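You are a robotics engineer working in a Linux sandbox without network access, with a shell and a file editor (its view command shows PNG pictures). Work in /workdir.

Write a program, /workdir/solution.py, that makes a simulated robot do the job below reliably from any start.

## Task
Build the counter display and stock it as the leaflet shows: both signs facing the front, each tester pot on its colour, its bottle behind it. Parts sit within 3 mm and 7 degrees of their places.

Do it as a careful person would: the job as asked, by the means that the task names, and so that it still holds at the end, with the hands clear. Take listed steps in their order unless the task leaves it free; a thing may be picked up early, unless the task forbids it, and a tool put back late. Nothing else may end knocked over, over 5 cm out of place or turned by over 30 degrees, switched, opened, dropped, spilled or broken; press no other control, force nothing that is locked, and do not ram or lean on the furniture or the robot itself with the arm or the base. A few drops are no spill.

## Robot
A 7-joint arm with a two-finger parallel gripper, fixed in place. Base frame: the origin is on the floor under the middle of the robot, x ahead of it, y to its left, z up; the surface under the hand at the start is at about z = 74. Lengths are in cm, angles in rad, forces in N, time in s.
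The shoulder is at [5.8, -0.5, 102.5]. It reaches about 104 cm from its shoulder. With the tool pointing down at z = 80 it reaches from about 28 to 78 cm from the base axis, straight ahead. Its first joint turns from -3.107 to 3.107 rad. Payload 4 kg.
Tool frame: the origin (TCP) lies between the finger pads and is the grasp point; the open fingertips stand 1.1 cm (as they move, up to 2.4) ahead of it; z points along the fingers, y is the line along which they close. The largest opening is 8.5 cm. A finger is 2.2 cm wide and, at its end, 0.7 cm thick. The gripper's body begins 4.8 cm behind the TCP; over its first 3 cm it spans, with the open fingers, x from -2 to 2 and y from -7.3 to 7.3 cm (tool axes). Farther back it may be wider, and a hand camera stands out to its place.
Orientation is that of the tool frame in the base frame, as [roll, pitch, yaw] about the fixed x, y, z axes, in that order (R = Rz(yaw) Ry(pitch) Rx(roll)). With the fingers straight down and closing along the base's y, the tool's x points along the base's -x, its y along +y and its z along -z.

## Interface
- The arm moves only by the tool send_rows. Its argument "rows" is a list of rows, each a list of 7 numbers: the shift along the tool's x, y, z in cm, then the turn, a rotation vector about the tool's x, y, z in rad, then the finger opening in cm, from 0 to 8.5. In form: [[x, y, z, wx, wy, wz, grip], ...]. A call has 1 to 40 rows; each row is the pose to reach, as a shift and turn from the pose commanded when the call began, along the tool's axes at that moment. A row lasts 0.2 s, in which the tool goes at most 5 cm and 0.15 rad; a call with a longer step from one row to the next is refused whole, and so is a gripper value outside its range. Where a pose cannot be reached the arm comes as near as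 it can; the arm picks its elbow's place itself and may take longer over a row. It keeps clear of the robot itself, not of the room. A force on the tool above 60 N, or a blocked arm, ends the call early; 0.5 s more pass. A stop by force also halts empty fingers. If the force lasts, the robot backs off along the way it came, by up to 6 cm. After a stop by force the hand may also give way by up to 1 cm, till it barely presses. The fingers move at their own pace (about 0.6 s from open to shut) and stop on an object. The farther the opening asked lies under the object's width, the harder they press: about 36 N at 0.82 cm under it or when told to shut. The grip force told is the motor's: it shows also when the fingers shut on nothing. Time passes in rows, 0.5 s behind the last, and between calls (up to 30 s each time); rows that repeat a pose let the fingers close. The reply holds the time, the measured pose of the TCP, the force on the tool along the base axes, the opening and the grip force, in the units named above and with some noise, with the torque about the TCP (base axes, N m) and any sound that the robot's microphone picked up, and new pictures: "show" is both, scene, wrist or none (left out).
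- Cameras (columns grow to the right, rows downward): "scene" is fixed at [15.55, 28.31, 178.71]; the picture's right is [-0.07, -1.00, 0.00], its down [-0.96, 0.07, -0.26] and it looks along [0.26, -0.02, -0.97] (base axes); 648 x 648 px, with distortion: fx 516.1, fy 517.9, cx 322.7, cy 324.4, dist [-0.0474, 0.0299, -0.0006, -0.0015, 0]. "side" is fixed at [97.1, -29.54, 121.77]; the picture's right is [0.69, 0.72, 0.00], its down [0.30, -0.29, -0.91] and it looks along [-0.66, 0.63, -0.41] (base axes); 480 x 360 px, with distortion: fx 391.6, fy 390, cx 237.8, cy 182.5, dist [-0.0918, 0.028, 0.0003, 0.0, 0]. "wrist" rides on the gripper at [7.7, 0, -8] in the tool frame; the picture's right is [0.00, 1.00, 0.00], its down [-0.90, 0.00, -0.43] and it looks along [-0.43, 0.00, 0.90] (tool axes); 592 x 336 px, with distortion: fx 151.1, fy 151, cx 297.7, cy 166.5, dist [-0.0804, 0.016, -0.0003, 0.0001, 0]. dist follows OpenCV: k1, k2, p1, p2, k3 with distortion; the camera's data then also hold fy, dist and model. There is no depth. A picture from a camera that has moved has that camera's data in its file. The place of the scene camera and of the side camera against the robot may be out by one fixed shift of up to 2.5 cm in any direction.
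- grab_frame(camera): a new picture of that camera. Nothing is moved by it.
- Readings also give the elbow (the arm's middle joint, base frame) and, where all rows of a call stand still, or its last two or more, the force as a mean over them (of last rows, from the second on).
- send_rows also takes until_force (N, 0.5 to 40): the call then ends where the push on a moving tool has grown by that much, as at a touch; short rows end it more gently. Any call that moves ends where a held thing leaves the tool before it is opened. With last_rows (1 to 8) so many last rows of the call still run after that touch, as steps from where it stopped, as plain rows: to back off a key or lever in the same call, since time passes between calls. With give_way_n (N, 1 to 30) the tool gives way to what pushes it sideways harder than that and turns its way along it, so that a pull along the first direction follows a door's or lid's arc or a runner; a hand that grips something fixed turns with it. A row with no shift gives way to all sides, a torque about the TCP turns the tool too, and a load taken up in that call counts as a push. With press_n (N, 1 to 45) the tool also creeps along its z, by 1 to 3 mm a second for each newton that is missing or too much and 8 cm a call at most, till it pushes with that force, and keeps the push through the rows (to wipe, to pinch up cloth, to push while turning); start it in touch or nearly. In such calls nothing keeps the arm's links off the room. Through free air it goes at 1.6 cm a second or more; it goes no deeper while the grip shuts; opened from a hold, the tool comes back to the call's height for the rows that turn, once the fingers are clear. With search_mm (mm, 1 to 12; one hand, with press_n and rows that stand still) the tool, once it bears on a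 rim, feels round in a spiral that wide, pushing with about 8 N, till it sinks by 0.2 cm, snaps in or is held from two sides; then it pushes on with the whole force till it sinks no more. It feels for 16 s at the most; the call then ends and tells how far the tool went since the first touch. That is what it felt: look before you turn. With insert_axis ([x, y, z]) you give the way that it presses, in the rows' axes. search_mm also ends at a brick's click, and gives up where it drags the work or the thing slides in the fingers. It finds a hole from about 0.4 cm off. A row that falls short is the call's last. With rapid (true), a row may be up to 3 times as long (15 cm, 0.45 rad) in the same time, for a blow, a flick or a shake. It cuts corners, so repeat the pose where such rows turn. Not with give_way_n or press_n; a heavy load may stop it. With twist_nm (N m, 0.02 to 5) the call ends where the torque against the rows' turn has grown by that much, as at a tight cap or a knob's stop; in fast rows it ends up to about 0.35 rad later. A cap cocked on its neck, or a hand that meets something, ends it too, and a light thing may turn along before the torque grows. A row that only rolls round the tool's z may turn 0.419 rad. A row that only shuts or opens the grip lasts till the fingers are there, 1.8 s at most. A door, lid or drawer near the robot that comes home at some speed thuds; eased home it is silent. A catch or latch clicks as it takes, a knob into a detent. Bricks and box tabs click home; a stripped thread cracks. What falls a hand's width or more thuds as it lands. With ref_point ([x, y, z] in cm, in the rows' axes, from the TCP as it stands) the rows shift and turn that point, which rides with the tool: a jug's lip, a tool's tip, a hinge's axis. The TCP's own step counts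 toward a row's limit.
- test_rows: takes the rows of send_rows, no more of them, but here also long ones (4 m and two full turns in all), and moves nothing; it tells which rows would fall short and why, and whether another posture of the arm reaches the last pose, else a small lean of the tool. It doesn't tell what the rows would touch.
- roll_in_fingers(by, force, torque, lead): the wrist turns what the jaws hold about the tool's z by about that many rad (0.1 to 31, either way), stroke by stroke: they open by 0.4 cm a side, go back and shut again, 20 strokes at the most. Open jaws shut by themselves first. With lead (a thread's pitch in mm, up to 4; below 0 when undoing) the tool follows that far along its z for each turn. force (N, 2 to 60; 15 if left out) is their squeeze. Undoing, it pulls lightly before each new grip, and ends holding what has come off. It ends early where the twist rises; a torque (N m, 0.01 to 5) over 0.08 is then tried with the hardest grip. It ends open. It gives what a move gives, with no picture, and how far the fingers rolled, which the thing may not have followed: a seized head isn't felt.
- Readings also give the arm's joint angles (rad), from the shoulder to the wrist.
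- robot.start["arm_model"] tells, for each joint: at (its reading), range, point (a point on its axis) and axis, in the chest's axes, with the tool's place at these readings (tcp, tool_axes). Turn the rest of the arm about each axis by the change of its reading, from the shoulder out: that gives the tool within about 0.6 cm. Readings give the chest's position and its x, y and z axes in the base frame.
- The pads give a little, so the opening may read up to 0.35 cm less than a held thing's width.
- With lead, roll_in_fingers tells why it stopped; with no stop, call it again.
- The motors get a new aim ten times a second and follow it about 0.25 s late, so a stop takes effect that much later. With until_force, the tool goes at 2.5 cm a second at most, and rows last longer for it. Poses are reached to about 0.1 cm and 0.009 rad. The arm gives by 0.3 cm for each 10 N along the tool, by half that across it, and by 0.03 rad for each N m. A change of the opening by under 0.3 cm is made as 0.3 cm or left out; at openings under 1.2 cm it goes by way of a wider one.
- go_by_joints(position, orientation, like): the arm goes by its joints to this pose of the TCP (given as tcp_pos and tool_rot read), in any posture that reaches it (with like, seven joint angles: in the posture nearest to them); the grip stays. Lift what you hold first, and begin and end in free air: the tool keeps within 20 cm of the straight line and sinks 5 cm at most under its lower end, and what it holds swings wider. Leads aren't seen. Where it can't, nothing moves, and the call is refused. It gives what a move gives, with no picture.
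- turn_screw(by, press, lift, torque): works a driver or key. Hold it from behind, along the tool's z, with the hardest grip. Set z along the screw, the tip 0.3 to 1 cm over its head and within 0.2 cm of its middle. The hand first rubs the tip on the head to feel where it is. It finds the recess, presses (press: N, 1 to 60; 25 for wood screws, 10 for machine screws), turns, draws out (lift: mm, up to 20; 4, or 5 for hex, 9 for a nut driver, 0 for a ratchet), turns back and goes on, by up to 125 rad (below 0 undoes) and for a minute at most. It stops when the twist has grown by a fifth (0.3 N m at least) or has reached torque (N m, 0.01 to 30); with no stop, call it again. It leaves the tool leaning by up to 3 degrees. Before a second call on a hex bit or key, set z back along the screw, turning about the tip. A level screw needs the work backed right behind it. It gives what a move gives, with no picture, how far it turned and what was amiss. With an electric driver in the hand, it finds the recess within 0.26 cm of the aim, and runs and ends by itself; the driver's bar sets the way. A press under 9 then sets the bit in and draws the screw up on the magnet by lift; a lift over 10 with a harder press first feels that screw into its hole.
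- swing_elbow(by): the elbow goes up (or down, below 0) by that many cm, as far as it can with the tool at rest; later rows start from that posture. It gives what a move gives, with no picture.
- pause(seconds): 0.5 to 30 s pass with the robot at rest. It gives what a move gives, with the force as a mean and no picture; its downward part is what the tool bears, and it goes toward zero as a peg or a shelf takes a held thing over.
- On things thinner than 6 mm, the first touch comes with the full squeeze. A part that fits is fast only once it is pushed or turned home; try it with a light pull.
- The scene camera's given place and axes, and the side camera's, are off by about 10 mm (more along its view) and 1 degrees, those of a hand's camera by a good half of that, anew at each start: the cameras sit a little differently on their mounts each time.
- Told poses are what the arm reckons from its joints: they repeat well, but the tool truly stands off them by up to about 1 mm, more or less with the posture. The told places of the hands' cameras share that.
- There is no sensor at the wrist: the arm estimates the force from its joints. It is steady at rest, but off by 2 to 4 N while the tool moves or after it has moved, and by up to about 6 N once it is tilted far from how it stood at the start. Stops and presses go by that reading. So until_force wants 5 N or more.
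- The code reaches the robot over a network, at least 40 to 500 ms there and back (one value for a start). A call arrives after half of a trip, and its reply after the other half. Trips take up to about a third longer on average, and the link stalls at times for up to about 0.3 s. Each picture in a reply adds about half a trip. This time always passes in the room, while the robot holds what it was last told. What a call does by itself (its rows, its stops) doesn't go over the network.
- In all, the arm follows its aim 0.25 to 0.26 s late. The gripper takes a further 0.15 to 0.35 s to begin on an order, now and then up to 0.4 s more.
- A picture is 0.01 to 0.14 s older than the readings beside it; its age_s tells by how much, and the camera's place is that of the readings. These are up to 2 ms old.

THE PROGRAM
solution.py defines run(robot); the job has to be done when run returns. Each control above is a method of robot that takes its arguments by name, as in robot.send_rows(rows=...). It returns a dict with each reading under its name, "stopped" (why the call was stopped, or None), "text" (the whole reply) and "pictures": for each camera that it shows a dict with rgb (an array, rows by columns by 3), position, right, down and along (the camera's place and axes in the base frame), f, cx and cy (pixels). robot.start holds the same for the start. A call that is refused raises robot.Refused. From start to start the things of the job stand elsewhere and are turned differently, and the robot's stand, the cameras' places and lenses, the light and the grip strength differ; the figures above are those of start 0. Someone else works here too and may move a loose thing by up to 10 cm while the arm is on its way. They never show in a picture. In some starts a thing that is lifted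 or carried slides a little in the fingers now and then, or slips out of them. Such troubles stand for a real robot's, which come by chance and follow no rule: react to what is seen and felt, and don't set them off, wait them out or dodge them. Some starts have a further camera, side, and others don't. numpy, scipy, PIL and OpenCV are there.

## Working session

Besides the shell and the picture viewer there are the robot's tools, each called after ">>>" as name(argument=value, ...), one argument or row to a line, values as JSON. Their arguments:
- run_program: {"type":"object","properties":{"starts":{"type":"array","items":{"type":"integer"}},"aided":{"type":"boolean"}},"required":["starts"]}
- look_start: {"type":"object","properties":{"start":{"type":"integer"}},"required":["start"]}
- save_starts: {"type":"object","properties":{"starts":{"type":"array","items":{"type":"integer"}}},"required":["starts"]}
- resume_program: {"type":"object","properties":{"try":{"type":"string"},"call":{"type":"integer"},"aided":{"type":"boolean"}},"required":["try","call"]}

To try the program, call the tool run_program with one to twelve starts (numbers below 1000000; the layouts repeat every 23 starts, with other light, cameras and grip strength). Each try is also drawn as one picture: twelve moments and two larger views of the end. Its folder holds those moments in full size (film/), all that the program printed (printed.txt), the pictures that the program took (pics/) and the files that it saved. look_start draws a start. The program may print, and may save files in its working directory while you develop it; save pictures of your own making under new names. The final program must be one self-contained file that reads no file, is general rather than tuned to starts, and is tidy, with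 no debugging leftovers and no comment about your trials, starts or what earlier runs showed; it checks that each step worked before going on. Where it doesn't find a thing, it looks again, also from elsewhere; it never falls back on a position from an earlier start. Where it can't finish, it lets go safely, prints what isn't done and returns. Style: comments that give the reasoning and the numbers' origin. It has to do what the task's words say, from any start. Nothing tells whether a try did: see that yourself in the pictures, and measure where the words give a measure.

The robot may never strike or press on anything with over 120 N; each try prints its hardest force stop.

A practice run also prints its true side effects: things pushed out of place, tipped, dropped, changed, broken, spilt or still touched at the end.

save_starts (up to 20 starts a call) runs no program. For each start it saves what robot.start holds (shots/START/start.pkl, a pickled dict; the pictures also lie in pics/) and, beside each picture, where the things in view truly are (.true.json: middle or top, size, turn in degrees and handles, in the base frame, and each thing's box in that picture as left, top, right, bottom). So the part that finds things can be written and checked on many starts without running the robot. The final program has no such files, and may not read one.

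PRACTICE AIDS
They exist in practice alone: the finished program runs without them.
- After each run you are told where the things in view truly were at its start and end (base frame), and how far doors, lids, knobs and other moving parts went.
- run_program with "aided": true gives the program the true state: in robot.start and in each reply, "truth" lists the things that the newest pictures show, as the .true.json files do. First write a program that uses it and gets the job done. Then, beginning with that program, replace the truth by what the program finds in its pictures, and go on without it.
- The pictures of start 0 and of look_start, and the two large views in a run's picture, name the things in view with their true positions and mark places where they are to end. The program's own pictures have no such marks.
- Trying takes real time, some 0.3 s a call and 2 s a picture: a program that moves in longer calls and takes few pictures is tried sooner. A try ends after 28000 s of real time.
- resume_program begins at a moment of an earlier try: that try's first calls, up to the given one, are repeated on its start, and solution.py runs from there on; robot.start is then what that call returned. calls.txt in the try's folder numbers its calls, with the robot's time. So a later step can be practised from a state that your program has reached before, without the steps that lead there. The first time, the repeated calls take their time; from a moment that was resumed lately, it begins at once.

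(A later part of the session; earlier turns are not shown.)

View /tmp/s.png

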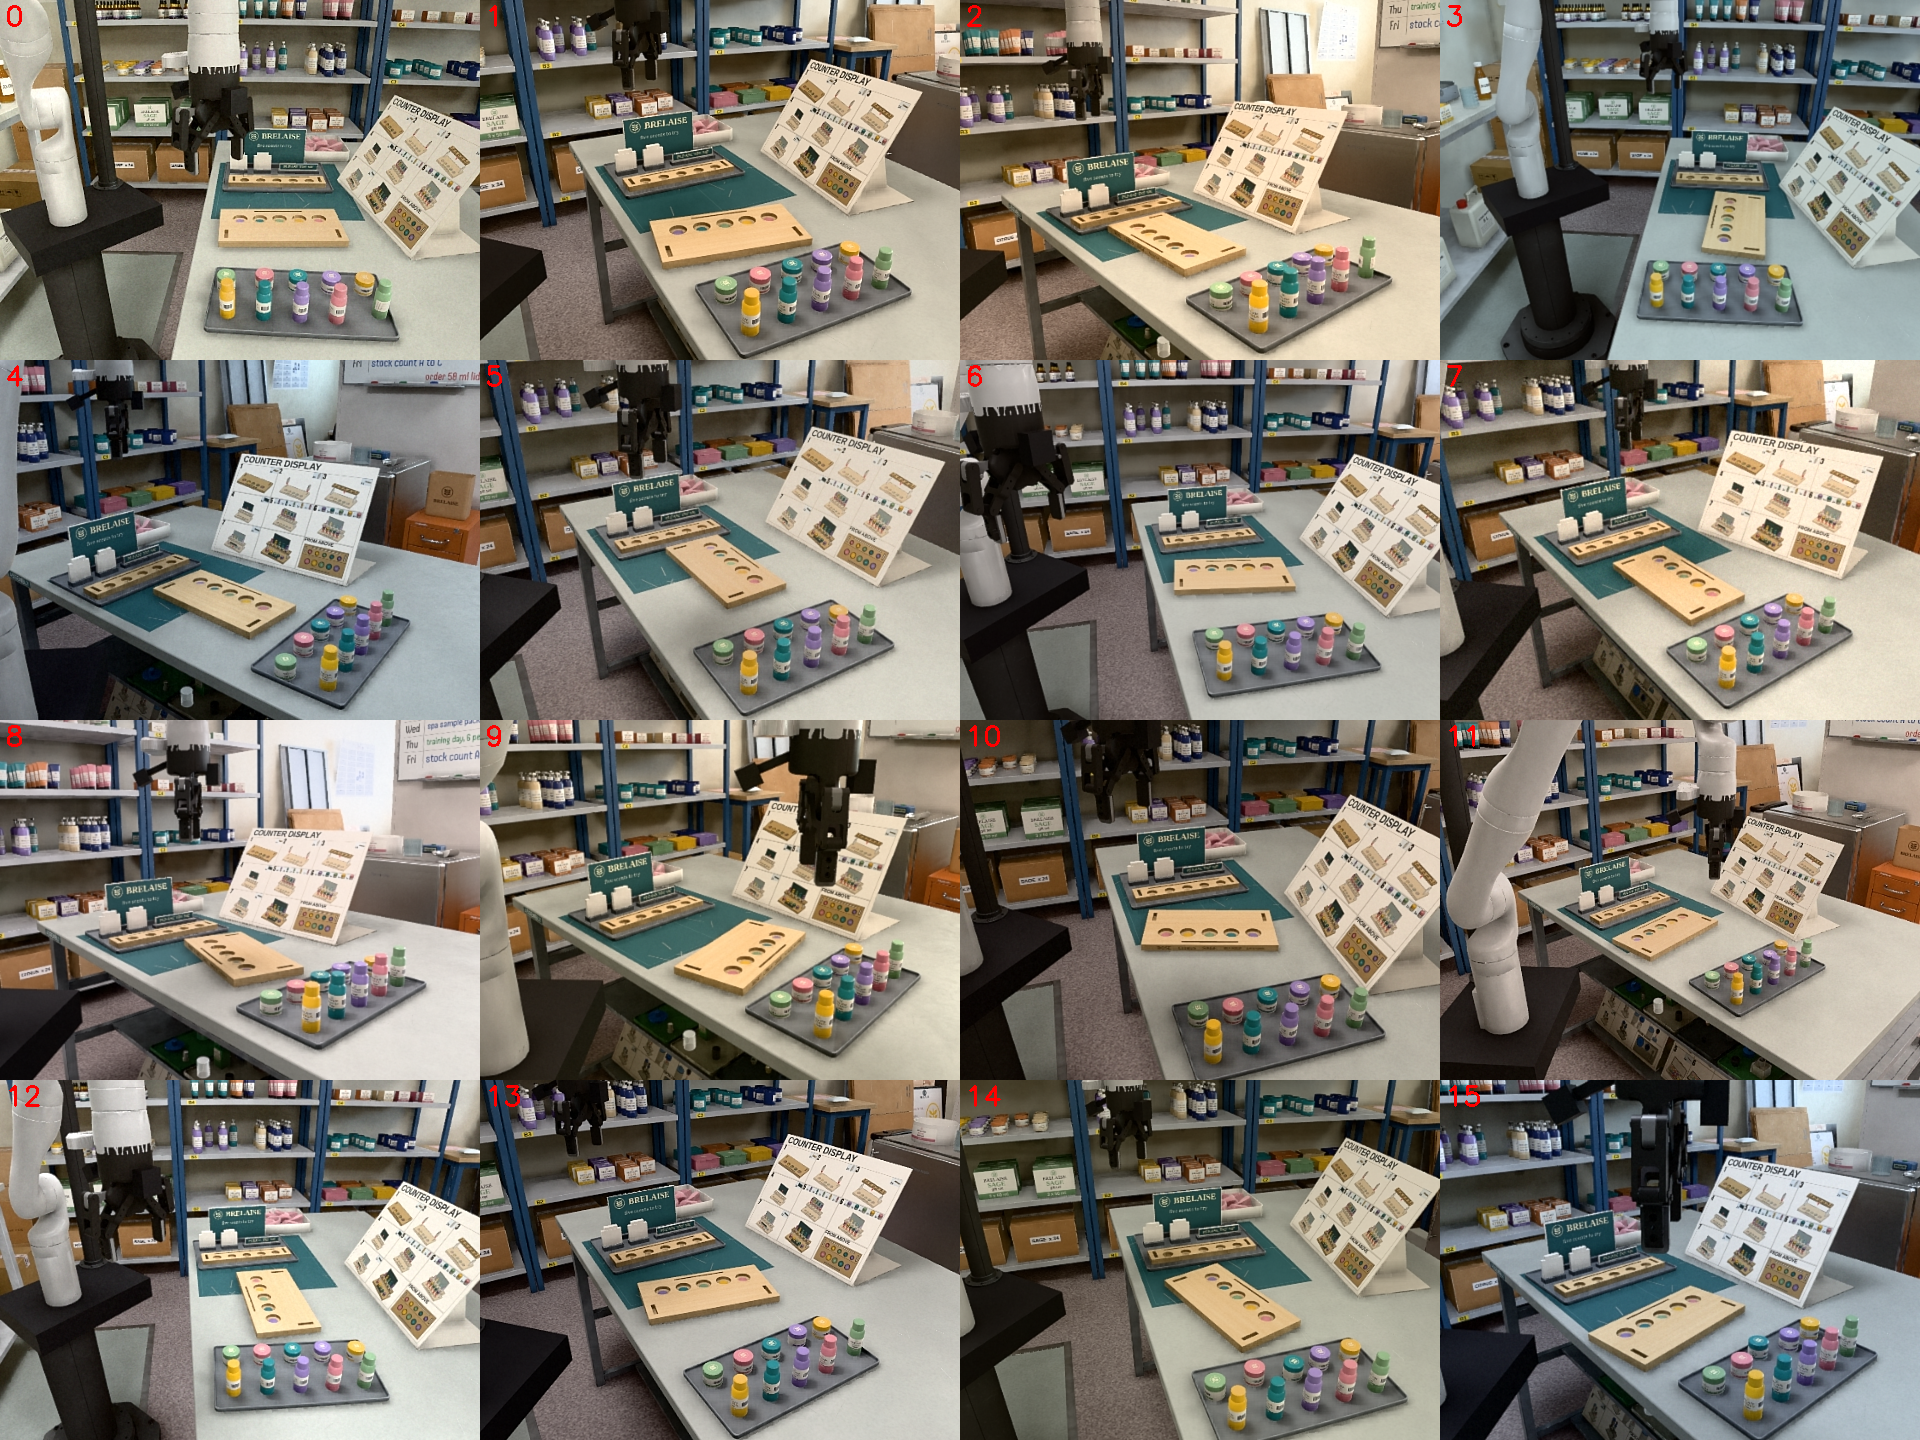

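View /tmp/w.png

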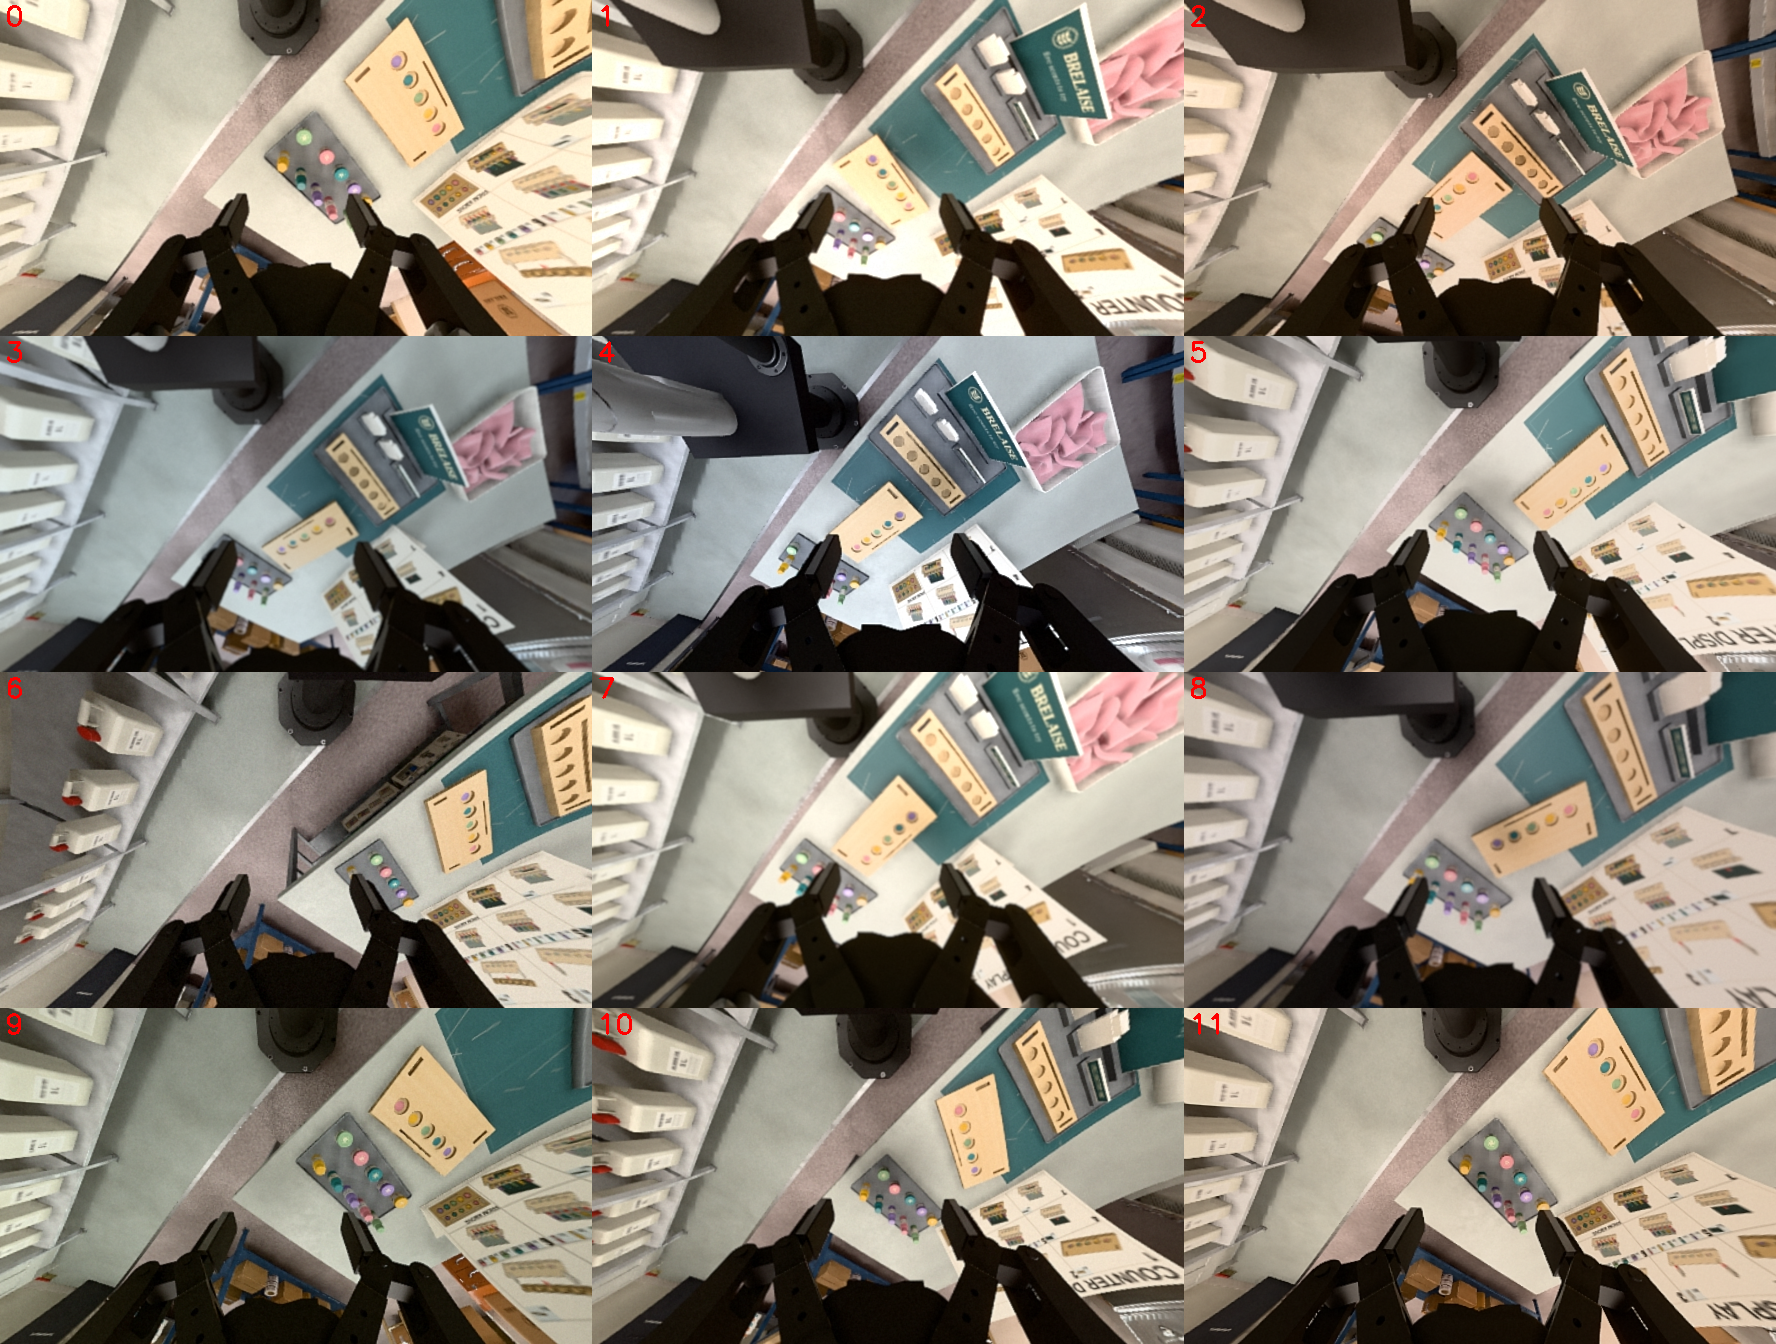

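```bash
cd /workdir; python3 -c "
import json,pickle,os,numpy as np
for i in range(23):
    t=json.load(open(f'shots/{i}/pics/000_scene.true.json'))['things']
    d=lambda x: round(float(np.hypot(x['centre'][0]-5.8,x['centre'][1])),0)
    print(i,'base',[d(x) for x in t if 'base' in x['name']],'parts',[d(x) for x in t if 'tester' not in x['name'] and 'base' not in x['name']],'pots',[(d(x),x['yaw']) for x in t if 'pot' in x['name']],'bot',[d(x) for x in t if 'bottle' in x['name']])
"
mkdir -p dev; cat > dev/lib0.py <<'EOF'
import numpy as np, pickle, time
from scipy.spatial.transform import Rotation as Rot
SH = np.array([5.8, -0.5, 102.5])
def wrap(a): return (a + np.pi) % (2*np.pi) - np.pi
def toolR(head, lean=0.0, roll=0.0):
    """tool x (camera side) toward head; lean>0 tips the wrist toward the camera side"""
    return (Rot.from_euler('z', head) * Rot.from_euler('y', lean) * Rot.from_euler('x', np.pi+roll)).as_matrix()
class Arm:
    def __init__(s, robot):
        s.r = robot; s.take(robot.start); s.grip = 8.5; s.log=[]
    def take(s, rep):
        s.rep = rep
        s.p = np.array(rep['tcp_pos'], float); s.R = Rot.from_euler('xyz', rep['tool_rot']).as_matrix()
        s.q = np.array(rep['joint angles'])
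        return rep
    def hlr(s):
        return Rot.from_matrix(s.R @ Rot.from_euler('x', np.pi).as_matrix()).as_euler('ZYX')
    def go(s, p, head, lean=0., roll=0., grip=None, step=3.0, turn=0.13, show=None, hold=1, **kw):
        p = np.array(p, float)
        if grip is not None: s.grip = grip
        for _ in range(4):
            h0, l0, r0 = s.hlr()
            f0 = np.arctan2(s.p[1], s.p[0]-6); f1 = np.arctan2(p[1], p[0]-6)
            rel0 = s.q[6] + wrap(h0 - f0 - s.q[6]); rel1 = wrap(head - f1)
            dh = (f1 + rel1) - (f0 + rel0)
            n = int(max(1, np.ceil(np.linalg.norm(p - s.p)/step), np.ceil(np.linalg.norm([dh, lean-l0, roll-r0])/turn)))
            rows = []
            for i in range(1, min(n, 38)+1):
                t = i/n
                Ri = toolR(h0+dh*t, l0+(lean-l0)*t, r0+(roll-r0)*t)
                rows.append([*(s.R.T @ ((p - s.p)*t)), *Rot.from_matrix(s.R.T @ Ri).as_rotvec(), s.grip])
            last = n <= 38
            if np.linalg.norm([dh]) > 3.0 and n > 2:
                k = int(len(rows)*min(1, 2.8/abs(dh)*n/len(rows))); rows = rows[:k]; last = False
            rows += [rows[-1]]*hold if last else []
            a = dict(kw)
            if show and last: a['show'] = show
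            rep = s.take(s.r.send_rows(rows=[[float(v) for v in r] for r in rows], **a))
            if last or rep['stopped']: break
        print('go', np.round(p,2), round(head,2), 'got', np.round(s.p - p, 2), np.round(Rot.from_matrix(s.R @ toolR(head, lean, roll).T).as_rotvec(),3), 'q', s.q, 'F', rep['ft_force'], 'w', rep['width'], rep['stopped'], 't', rep['clock'])
        return rep
    def snap(s, tag, cam='wrist'):
        rep = s.r.grab_frame(camera=cam)
        s.log.append(dict(tag=tag, cam=cam, pic=rep['pictures'][cam], p=s.p.copy(), R=s.R.copy(), w=s.rep['width'], truth=rep.get('truth')))
        return rep
    def save(s, name):
        pickle.dump(s.log, open(name, 'wb'))
EOF
cat dev/lib0.py > solution.py; cat >> solution.py <<'EOF'
def run(robot):
    a = Arm(robot)
    T = robot.start['truth']; print(type(T), T if not isinstance(T, list) else T[:2])
    get = lambda n: [t for t in T if t['name']==n]
    b = get('display base')[0]; c = np.array(b['centre']); yaw = np.radians(b['yaw'])
    ex = np.array([np.cos(yaw), np.sin(yaw), 0]); ey = np.array([-np.sin(yaw), np.cos(yaw), 0]); ez=np.array([0,0,1.])
    def view(tag, tgt, head, d, lean=-0.44):
        R = toolR(head, lean)
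        cam = np.array(tgt) - d*(R @ np.array([-0.43,0,0.903]))
        p = cam - R @ np.array([7.7,0,-7.95])
        a.go(p, head, lean); rep=a.snap(tag); return rep
    top = c + 0.9*ez
    rep=view('base', top, yaw-np.pi/2, 22, 0); print(rep.keys(), rep['text'])
    print(a.rep['text'])
    view('base', top, yaw-np.pi/2, 16)
    view('base', top+9*ex, yaw-np.pi/2, 14)
    view('base', top-9*ex, yaw-np.pi/2, 14)
    view('base', top, yaw-np.pi/2, 18, 0.3)
    view('base', top, yaw+np.pi, 22, 0)
    view('base', top, yaw+np.pi/2, 22, 0)
    view('base', top, yaw+np.pi/2, 16)
    view('base', top+9*ex, yaw+np.pi/2, 14)
    view('base', top-9*ex, yaw+np.pi/2, 14)
    view('base', top, yaw+np.pi/2, 18, 0.3)
    a.snap('g','side'); a.snap('g','scene')
    s = get('display step')[0]; c = np.array(s['centre'])+0.7*ez; yaw = np.radians(s['yaw'])
    ex = np.array([np.cos(yaw), np.sin(yaw), 0]); ey = np.array([-np.sin(yaw), np.cos(yaw), 0])
    view('step', c, yaw-np.pi/2, 20, -0.2)
    view('step', c, yaw-np.pi/2, 15, 0)
    view('step', c+8*ex, yaw-np.pi/2, 14, 0)
    view('step', c-8*ex, yaw-np.pi/2, 14, 0)
    view('side', c-8*ex+8*ey+3*ez, yaw-np.pi/2, 16, 0.35)
    view('sign', c+6*ex+8*ey+1*ez, yaw-np.pi/2, 16, 0.35)
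    view('head', c+12*ey+8*ez, yaw-np.pi/2, 22, 0.5)
    a.snap('g','side')
    a.go(a.p+[0,0,8], yaw-np.pi/2, 0)
    view('parts', c+8*ey, yaw+np.pi/2, 28, 0)
    view('parts', c+8*ey, yaw+np.pi*0.85, 26, 0)
    a.snap('g','side')
    ps = get('tester pot'); bs = get('tester bottle')
    a.go([55,20,100], yaw+np.pi/2, 0)
    c = np.array(ps[3]['centre'])
    view('stock', c+[1,-3,0], yaw+np.pi/2, 24, 0)
    a.snap('g','side')
    view('stock', c+[-3,-3,2], yaw+np.pi/2, 18, 0.4)
    a.go([60,10,96], np.radians(135), 0); a.snap('g','side')
    a.go([60,10,96], np.radians(135), 0, grip=3.5, hold=5); a.snap('g','side'); a.snap('g','wrist')
    a.go([60,10,96], np.radians(135), 0, grip=0, hold=5); a.snap('g','side'); a.snap('g','wrist')
    a.go([60,10,96], np.radians(45), 0, hold=5); a.snap('g','side')
    a.save('explore.pkl')
EOF
```

```text
0 base [54.0] parts [59.0, 53.0, 59.0, 65.0, 69.0] pots [(55.0, -48.0), (73.0, -48.0), (49.0, 131.0), (61.0, -48.0), (67.0, -48.0)] bot [70.0, 54.0, 76.0, 59.0, 64.0]
1 base [57.0] parts [66.0, 60.0, 65.0, 72.0, 76.0] pots [(57.0, -47.0), (75.0, -47.0), (51.0, -47.0), (63.0, -47.0), (69.0, -47.0)] bot [71.0, 55.0, 77.0, 60.0, 66.0]
2 base [53.0] parts [54.0, 48.0, 56.0, 60.0, 65.0] pots [(61.0, -46.0), (77.0, -46.0), (56.0, -46.0), (66.0, -46.0), (72.0, -46.0)] bot [76.0, 61.0, 82.0, 66.0, 71.0]
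3 base [65.0] parts [59.0, 52.0, 61.0, 65.0, 70.0] pots [(63.0, -44.0), (79.0, -44.0), (58.0, -44.0), (68.0, -44.0), (74.0, -44.0)] bot [78.0, 64.0, 83.0, 68.0, 73.0]
4 base [50.0] parts [56.0, 51.0, 54.0, 63.0, 65.0] pots [(48.0, -44.0), (65.0, -44.0), (42.0, 0.0), (54.0, -44.0), (60.0, -44.0)] bot [63.0, 48.0, 69.0, 53.0, 58.0]
5 base [58.0] parts [56.0, 50.0, 57.0, 63.0, 67.0] pots [(58.0, -46.0), (74.0, -145.0), (53.0, -46.0), (63.0, -46.0), (69.0, -46.0)] bot [73.0, 58.0, 78.0, 63.0, 68.0]
6 base [59.0] parts [61.0, 54.0, 62.0, 67.0, 72.0] pots [(61.0, -49.0), (79.0, -49.0), (56.0, -49.0), (67.0, -49.0), (73.0, -49.0)] bot [76.0, 60.0, 82.0, 65.0, 71.0]
7 base [49.0] parts [52.0, 46.0, 53.0, 58.0, 63.0] pots [(53.0, -47.0), (69.0, -47.0), (48.0, -47.0), (58.0, -47.0), (64.0, -47.0)] bot [68.0, 54.0, 73.0, 58.0, 63.0]
8 base [56.0] parts [62.0, 56.0, 60.0, 68.0, 71.0] pots [(53.0, -45.0), (72.0, -125.0), (47.0, -45.0), (58.0, -45.0), (64.0, -45.0)] bot [67.0, 51.0, 73.0, 57.0, 62.0]
9 base [50.0] parts [58.0, 52.0, 56.0, 64.0, 67.0] pots [(49.0, -45.0), (66.0, -68.0), (43.0, -45.0), (54.0, -45.0), (60.0, -45.0)] bot [63.0, 48.0, 69.0, 53.0, 58.0]
10 base [54.0] parts [56.0, 50.0, 57.0, 63.0, 67.0] pots [(57.0, -27.0), (74.0, -47.0), (52.0, -47.0), (63.0, -47.0), (68.0, -47.0)] bot [72.0, 57.0, 77.0, 62.0, 67.0]
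11 base [52.0] parts [62.0, 56.0, 61.0, 68.0, 71.0] pots [(52.0, -49.0), (70.0, -49.0), (46.0, -49.0), (58.0, -49.0), (64.0, -37.0)] bot [67.0, 50.0, 72.0, 55.0, 61.0]
12 base [56.0] parts [54.0, 48.0, 55.0, 60.0, 65.0] pots [(57.0, -49.0), (75.0, -133.0), (52.0, -49.0), (63.0, -49.0), (68.0, -49.0)] bot [72.0, 57.0, 77.0, 62.0, 67.0]
13 base [55.0] parts [65.0, 59.0, 63.0, 71.0, 74.0] pots [(51.0, -43.0), (68.0, -43.0), (45.0, -43.0), (57.0, -43.0), (63.0, 132.0)] bot [65.0, 49.0, 72.0, 54.0, 60.0]
14 base [58.0] parts [61.0, 54.0, 62.0, 67.0, 72.0] pots [(62.0, -45.0), (79.0, -45.0), (57.0, -134.0), (68.0, 161.0), (73.0, -45.0)] bot [77.0, 62.0, 82.0, 67.0, 72.0]
15 base [46.0] parts [54.0, 47.0, 53.0, 60.0, 63.0] pots [(51.0, -44.0), (67.0, -44.0), (46.0, -44.0), (55.0, -32.0), (62.0, -44.0)] bot [66.0, 51.0, 71.0, 55.0, 60.0]
16 base [58.0] parts [60.0, 53.0, 62.0, 66.0, 71.0] pots [(62.0, -47.0), (79.0, -47.0), (57.0, -47.0), (68.0, -139.0), (74.0, -47.0)] bot [77.0, 62.0, 83.0, 67.0, 72.0]
17 base [53.0] parts [59.0, 53.0, 59.0, 65.0, 69.0] pots [(55.0, -46.0), (72.0, -46.0), (50.0, -46.0), (61.0, -46.0), (67.0, 157.0)] bot [70.0, 54.0, 75.0, 59.0, 64.0]
18 base [54.0] parts [54.0, 47.0, 55.0, 60.0, 65.0] pots [(60.0, -55.0), (76.0, -45.0), (56.0, -45.0), (66.0, -45.0), (71.0, -45.0)] bot [75.0, 61.0, 80.0, 66.0, 70.0]
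19 base [56.0] parts [54.0, 48.0, 56.0, 60.0, 65.0] pots [(60.0, -45.0), (76.0, -45.0), (53.0, -58.0), (65.0, -45.0), (70.0, -45.0)] bot [75.0, 61.0, 80.0, 65.0, 70.0]
20 base [55.0] parts [63.0, 57.0, 63.0, 69.0, 74.0] pots [(59.0, -47.0), (76.0, -47.0), (53.0, -47.0), (65.0, -47.0), (70.0, -47.0)] bot [73.0, 57.0, 79.0, 63.0, 68.0]
21 base [51.0] parts [50.0, 43.0, 51.0, 56.0, 61.0] pots [(56.0, -45.0), (71.0, -45.0), (51.0, -45.0), (62.0, 158.0), (66.0, -45.0)] bot [71.0, 57.0, 76.0, 61.0, 66.0]
22 base [54.0] parts [56.0, 50.0, 57.0, 63.0, 67.0] pots [(57.0, -41.0), (73.0, -41.0), (52.0, -41.0), (62.0, -72.0), (67.0, -41.0)] bot [72.0, 58.0, 77.0, 62.0, 67.0]
```

>>> run_program(
  starts=[0],
  aided=true,
)

```text
start 0: the program ran to its end; ended at 67 s after 62 calls; force stops 0; side effects: none; picture: runs/003_start0/film.png
truly, at the start (base frame, cm): display base middle [46.8, 34.7, 74.9], turned -133.0 degrees; display side middle [19.8, 57.3, 77.8], turned -45.0 degrees; display side middle [14.5, 52.0, 77.8], turned -45.0 degrees; display step middle [28.6, 54.1, 75.1], turned 45.0 degrees; header board middle [18.9, 63.8, 80.9], turned 45.0 degrees; front sign middle [27.9, 65.4, 76.0], turned 45.0 degrees; tester pot middle [58.5, 16.3, 76.0], turned -48.0 degrees; tester bottle middle [73.1, 18.6, 78.0], turned -48.0 degrees; tester pot middle [72.4, 28.7, 76.0], turned -48.0 degrees; tester bottle middle [59.2, 6.2, 78.0], turned -48.0 degrees; tester pot middle [53.8, 10.9, 76.0], turned 131.0 degrees; tester bottle middle [77.8, 24.9, 78.0], turned 129.0 degrees; tester pot middle [63.1, 20.5, 76.0], turned -48.0 degrees; tester bottle middle [63.8, 10.4, 78.0], turned -48.0 degrees; tester pot middle [67.7, 24.6, 76.0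], turned -48.0 degrees; tester bottle middle [68.4, 14.5, 78.0], turned -48.0 degrees
truly, at the end (base frame, cm): display base middle [46.8, 34.7, 74.9], turned -133.0 degrees; display side middle [19.8, 57.3, 77.8], turned -45.0 degrees; display side middle [14.5, 52.0, 77.8], turned -45.0 degrees; display step middle [28.6, 54.1, 75.1], turned 45.0 degrees; header board middle [18.9, 63.8, 80.9], turned 45.0 degrees; front sign middle [27.9, 65.4, 76.0], turned 45.0 degrees; tester pot middle [58.5, 16.3, 76.0], turned -48.0 degrees; tester bottle middle [73.1, 18.6, 78.0], turned -48.0 degrees; tester pot middle [72.4, 28.7, 76.0], turned -48.0 degrees; tester bottle middle [59.2, 6.2, 78.0], turned -48.0 degrees; tester pot middle [53.8, 10.9, 76.0], turned 131.0 degrees; tester bottle middle [77.8, 24.9, 78.0], turned 129.0 degrees; tester pot middle [63.1, 20.5, 76.0], turned -48.0 degrees; tester bottle middle [63.8, 10.4, 78.0], turned -48.0 degrees; tester pot middle [67.7, 24.6, 76.0], turned -48.0 degrees; tester bottle middle [68.4, 14.5, 78.0], turned -48.0 degrees
.3, -0.3, -0.2] w 8.51 None t 29.2
go [33.07 60.94 80.49] -0.79 got [ 0.04 -0.02 -0.  ] [-0.002 -0.005 -0.001] q [ 1.211  1.082  0.168  0.841 -0.152  1.227 -1.866] F [-1.0, -0.7, -1.3] w 8.51 None t 30.7
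go [21.76 49.63 80.49] -0.79 got [-0.04  0.03  0.03] [0.    0.001 0.   ] q [ 1.356  0.763  0.159  1.564 -0.152  0.826 -1.923] F [0.2, 0.3, 0.3] w 8.51 None t 32.7
go [18.32 53.07 85.19] -0.79 got [0.05 0.02 0.03] [ 0.002 -0.003 -0.001] q [ 1.103  0.679 -0.087  1.627 -0.401  0.744 -1.669] F [1.2, -1.0, -2.3] w 8.51 None t 34.1
go [28.22 62.97 83.19] -0.79 got [ 0.03 -0.01 -0.14] [-0.003  0.006  0.001] q [ 1.059  0.979 -0.033  1.049 -0.363  1.045 -1.689] F [1.1, -2.0, -1.2] w 8.51 None t 36.0
go [25.25 57.45 93.41] -0.79 got [-0.11 -0.04  0.06] [ 0.    -0.004 -0.005] q [ 0.922  0.712 -0.157  1.323 -0.445  1.025 -1.606] F [0.9, -2.1, -1.9] w 8.51 None t 37.8
go [ 25.14  57.41 101.47] -0.79 got [ 0.05  0.03 -0.04] [0.001 0.002 0.008] q [ 1.276  0.763  0.08   0.826 -0.058  1.555 -1.993] F [1.2, -1.0, 0.0] w 8.51 None t 39.6
go [19.87 62.83 93.13] 2.36 got [ 0.09  0.01 -0.07] [ 0.003 -0.005  0.002] q [ 1.187  0.955 -0.501  0.791  0.41   1.464  0.82 ] F [0.1, -1.2, -1.0] w 8.51 None t 46.0
go [19.63 58.68 91.33] 3.46 got [-0.03 -0.05  0.03] [ 0.002 -0.001 -0.004] q [ 1.03   0.915 -0.754  1.061  0.588  1.36   1.766] F [-0.3, -0.1, 0.2] w 8.51 None t 48.6
go [ 55.  20. 100.] 2.36 got [ 0.03 -0.03 -0.12] [0.001 0.006 0.004] q [ 0.079  0.632 -0.578  1.223  0.33   1.382  1.733] F [-0.2, 0.9, -0.1] w 8.51 None t 53.3
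go [62.25 19.35 89.72] 2.36 got [-0.01  0.09 -0.01] [-0.     0.    -0.001] q [ 0.096  0.859 -0.517  1.124  0.405  1.255  1.77 ] F [0.1, 0.4, 0.5] w 8.51 None t 55.1
go [57.79 19.81 85.63] 2.36 got [ 0.03 -0.08  0.04] [ 0.002 -0.003  0.002] q [ 0.408  0.737 -0.279  1.546  0.742  0.948  1.278] F [0.1, 1.4, -0.3] w 8.51 None t 56.8
go [60. 10. 96.] 2.36 got [-0.1   0.08 -0.02] [ 0.002  0.001 -0.003] q [-0.091  0.695 -0.529  1.23   0.34   1.304  1.929] F [0.6, 0.8, -0.6] w 8.51 None t 58.6
go [60. 10. 96.] 2.36 got [-0.02 -0.03  0.05] [-0.008 -0.002 -0.003] q [-0.086  0.695 -0.524  1.225  0.346  1.309  1.927] F [-0.7, -0.4, -0.3] w 3.5 None t 60.5
go [60. 10. 96.] 2.36 got [ 0.    0.   -0.09] [ 0.001 -0.001 -0.003] q [-0.093  0.695 -0.527  1.23   0.34   1.3    1.93 ] F [-1.4, -0.6, -0.5] w 0.0 None t 62.4
go [60. 10. 96.] 0.79 got [ 0.03 -0.04  0.13] [0.004 0.001 0.006] q [ 0.094  0.642 -0.155  1.234  0.094  1.272  0.543] F [0.1, -0.1, -0.5] w 0.0 None t 66.7
```

```bash
cd /workdir; ls runs/003_start0 runs/003_start0/pics | head -30; head -c 5000 runs/003_start0/printed.txt; cat runs/003_start0/calls.txt | head -5; find . -name explore.pkl
python3 -c "
import pickle,glob,cv2,numpy as np
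L=pickle.load(open(glob.glob('**/explore.pkl',recursive=True)[0],'rb'))
W=[l for l in L if l['cam']=='wrist']; print(len(W))
ims=[]
for i,l in enumerate(W):
    im=l['pic']['rgb'][...,::-1].copy(); cv2.putText(im,str(i),(5,25),0,0.9,(0,0,255),2); ims.append(im)
while len(ims)%12: ims.append(ims[0]*0)
for k in range(len(ims)//12):
    cv2.imwrite(f'/tmp/w{k}.png',np.vstack([np.hstack(ims[12*k+3*j:12*k+3*j+3]) for j in range(4)]))
S=[l['pic']['rgb'][...,::-1] for l in L if l['cam']=='side']; print(len(S))
cv2.imwrite('/tmp/s.png',np.vstack([np.hstack(S[:4]),np.hstack(S[4:8])]))
"
```

```text
runs/003_start0:
calls.txt
explore.pkl
film
film.png
pics
printed.txt
solution.py

runs/003_start0/pics:
000_scene.json
000_scene.png
000_side.json
000_side.png
000_wrist.json
000_wrist.png
002_wrist.json
002_wrist.png
004_wrist.json
004_wrist.png
007_wrist.json
007_wrist.png
009_wrist.json
009_wrist.png
011_wrist.json
011_wrist.png
014_wrist.json
014_wrist.png
016_wrist.json
016_wrist.png
<class 'list'> [{'name': 'display base', 'centre': [46.8, 34.7, 74.9], 'size': [29.0, 15.0, 1.8], 'yaw': -133.0, 'tilt': 0, 'foot_top_z': [74.0, 75.8]}, {'name': 'display side', 'centre': [19.8, 57.3, 77.8], 'size': [0.8, 5.4, 6.5], 'yaw': -45.0, 'tilt': 0, 'foot_top_z': [74.6, 81.1]}]
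go [45.51 35.9  87.72] -3.89 got [-0.01  0.05  0.01] [-0.    -0.003  0.002] q [ 0.386  0.78  -0.641  1.421  0.494  1.1    1.281] F [1.3, -0.7, -0.5] w 8.51 None t 3.1
dict_keys(['stopped', 'text', 'taken', 'truth', 'pictures']) taken
clock: 3.1
tcp_pos: [45.5, 35.95, 87.73]
tool_rot: [3.14, 0.002, 2.393]
ft_force: [1.3, -0.7, -0.5]
wrist_torque: [0.07, 0.25, -0.1]
width: 8.51
finger_force: 0.1
joint angles: [0.386, 0.78, -0.641, 1.421, 0.494, 1.1, 1.281]
elbow: [33.39, 10.41, 132.6]
joints allow a turn about the tool's z of: [5.411, -2.094]
chest position: [-0.01, 0.03, 102.47]
chest axes: [[1.0, 0.0, 0.0], [0.0, 1.0, 0.0], [0.0, 0.0, 1.0]]
go [49.37 32.31 81.33] -3.89 got [-0.06 -0.12 -0.01] [ 0.004 -0.     0.   ] q [ 0.023  1.068 -0.819  1.311  0.304  1.096  1.686] F [0.1, -1.0, -1.2] w 8.51 None t 4.8
go [43.24 25.72 79.33] -3.89 got [0.02 0.03 0.02] [-0.002  0.002 -0.002] q [-0.129  0.99  -0.826  1.644  0.323  0.902  1.698] F [0.7, -0.5, -2.6] w 8.51 None t 6.4
go [55.51 38.88 79.33] -3.89 got [-0.    0.01 -0.01] [-0.003  0.003 -0.   ] q [ 0.216  1.243 -0.777  0.866  0.312  1.3    1.712] F [0.4, -1.7, -0.5] w 8.51 None t 8.4
go [44.98 36.4  83.72] -3.89 got [0.01 0.01 0.05] [ 0.003 -0.005  0.001] q [ 0.688  0.805 -0.41   1.48   0.688  1.068  1.011] F [0.6, 0.7, -1.0] w 8.51 None t 10.5
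go [48.   35.99 87.72] 0.82 got [-0.05  0.03 -0.08] [-0.003  0.004 -0.003] q [ 0.597  0.742 -0.199  1.346  0.152  1.075 -0.002] F [1.1, -0.6, -2.5] w 8.51 None t 13.9
go [48.09 33.5  87.72] -0.75 got [ 0.02 -0.01 -0.03] [ 0.005 -0.004  0.003] q [ 0.785  0.691  0.201  1.433 -0.152  1.026 -1.297] F [0.0, 0.6, -0.5] w 8.51 None t 17.4
go [44.23 37.09 81.33] -0.75 got [-0.02  0.03  0.04] [ 0.002  0.005 -0.   ] q [ 1.269  0.866  0.452  1.492  0.117  0.902 -1.778] F [1.0, 0.8, 0.0] w 8.51 None t 19.0
go [38.09 30.52 79.33] -0.75 got [ 0.05 -0.04  0.08] [-0.004 -0.003 -0.002] q [ 1.367  0.777  0.478  1.836  0.173  0.682 -1.892] F [1.2, 1.3, -0.8] w 8.51 None t 20.7
go [50.36 43.68 79.33] -0.75 got [-0.07 -0.01 -0.1 ] [-0.002 -0.001  0.003] q [ 1.166  1.059  0.407  1.098  0.096  1.08  -1.744] F [0.1, 0.3, 0.1] w 8.51 None t 22.7
go [48.62 33.   83.72] -0.75 got [ 0.02  0.05 -0.  ] [0.005 0.005 0.001] q [ 0.48   0.815 -0.023  1.374 -0.311  1.075 -1.08 ] F [0.4, 0.2, -1.9] w 8.51 None t 24.8
go [27.8  54.9  85.89] -0.79 got [ 0.04 -0.01 -0.14] [-0.005 -0.003  0.   ] q [ 1.401  0.908  0.264  1.084 -0.023  1.258 -2.005] F [1.3, 0.5, -1.1] w 8.51 None t 28.0
go [27.72 54.98 81.4 ] -0.79 got [-0.02  0.07  0.03] [ 0.005  0.005 -0.002] q [ 1.269  0.883  0.155  1.257 -0.15   1.011 -1.876] F [0.3, -0.3, -0.2] w 8.51 None t 29.2
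go [33.07 60.94 80.49] -0.79 got [ 0.04 -0.02 -0.  ] [-0.002 -0.005 -0.001] q [ 1.211  1.082  0.168  0.841 -0.152  1.227 -1.866] F [-1.0, -0.7, -1.3] w 8.51 None t 30.7
go [21.76 49.63 80.49] -0.79 got [-0.04  0.03  0.03] [0.    0.001 0.   ] q [ 1.356  0.763  0.159  1.564 -0.152  0.826 -1.923] F [0.2, 0.3, 0.3] w 8.51 None t 32.7
go [18.32 53.07 85.19] -0.79 got [0.05 0.02 0.03] [ 0.002 -0.003 -0.001] q [ 1.103  0.679 -0.087  1.627 -0.401  0.744 -1.669] F [1.2, -1.0, -2.3] w 8.51 None t 34.1
go [28.22 62.97 83.19] -0.79 got [ 0.03 -0.01 -0.14] [-0.003  0.006  0.001] q [ 1.059  0.979 -0.033  1.049 -0.363  1.045 -1.689] F [1.1, -2.0, -1.2] w 8.51 None t 36.0
go [25.25 57.45 93.41] -0.79 got [-0.11 -0.04  0.06] [ 0.    -0.004 -0.005] q [ 0.922  0.712 -0.157  1.323 -0.445  1.025 -1.606] F [0.9, -2.1, -1.9] w 8.51 None t 37.8
go [ 25.14  57.41 101.47] -0.79 got [ 0.05  0.03 -0.04] [0.001 0.002 0.008] q [ 1.276  0.763  0.08   0.826 -0.058  1.555 -1.993] F [1.2, -1.0, 0.0] w 8.51 None t 39.6
go [19.87 62.83 93.13] 2.36 got [ 0.09  0.01 -0.07] [ 0.003 -0.005  0.002] q [ 1.187  0.955 -0.501  0.791  0.41   1.464  0.82 ] F [0.1, -1.2, -1.0] w 8.51 None t 46.0
go [19.63 58.68 91.33] 3.46 got [-0.03 -0.05  0.03] [ 0.002 -0.001 -0.004] q [ 1.03   0.915 -0.754  1.061  0.588  1.36   1.766] F [-0.3, -0.1, 0.2] w 8.51 None t 48.6
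go [ 55.  20. 100.] 2.36 got [ 0.03 -0.03 -0.12] [0.001 0.006 0.004] q [ 0.079  0.632 -0.578  1.223  0.33   1.382  1.733] F [-0.2, 0.9, -0.1] w 8.51 None t 53.3
go [62.25 19.35 89.72] 2.36 got [-0.01  0.09 -0.01] [-0.     0.    -0.001] q [ 0.096  0.859 -0.517  1.124  0.405  1.255  1.77 ] F [0.1, 0.4, 0.5] w 8.51 None t 55.1
go [57.79 19.81 85.63] 2.36 got [ 0.03 -0.08  0.04] [ 0.002 -0.003  0.002] q [ 0.408  0.737 -0.279  1.546  0.742  0.948  1.278] F [0.1, 1.4, -0.3] w 8.51 None t 56.8
go [60. 10. 96.] 2.36 got [-0.1   0.08 -0.02] [ 0.002  0.001 -0.003] q [-0.091  0.695 -0.529  1.23   0.34   1.304  1.929] F [0.6, 0.8, -0.6] w 8.51 None t 58.6
go [60. 10. 96.] 2.36 got [-0.02 -0.03  0.05] [-0.008 -0.002 -0.003] q [-0.086  0.691 3.1 s send_rows
2 3.2 s grab_frame
3 4.8 s send_rows
4 4.8 s grab_frame
5 6.4 s send_rows
./runs/003_start0/explore.pkl
24
8
```

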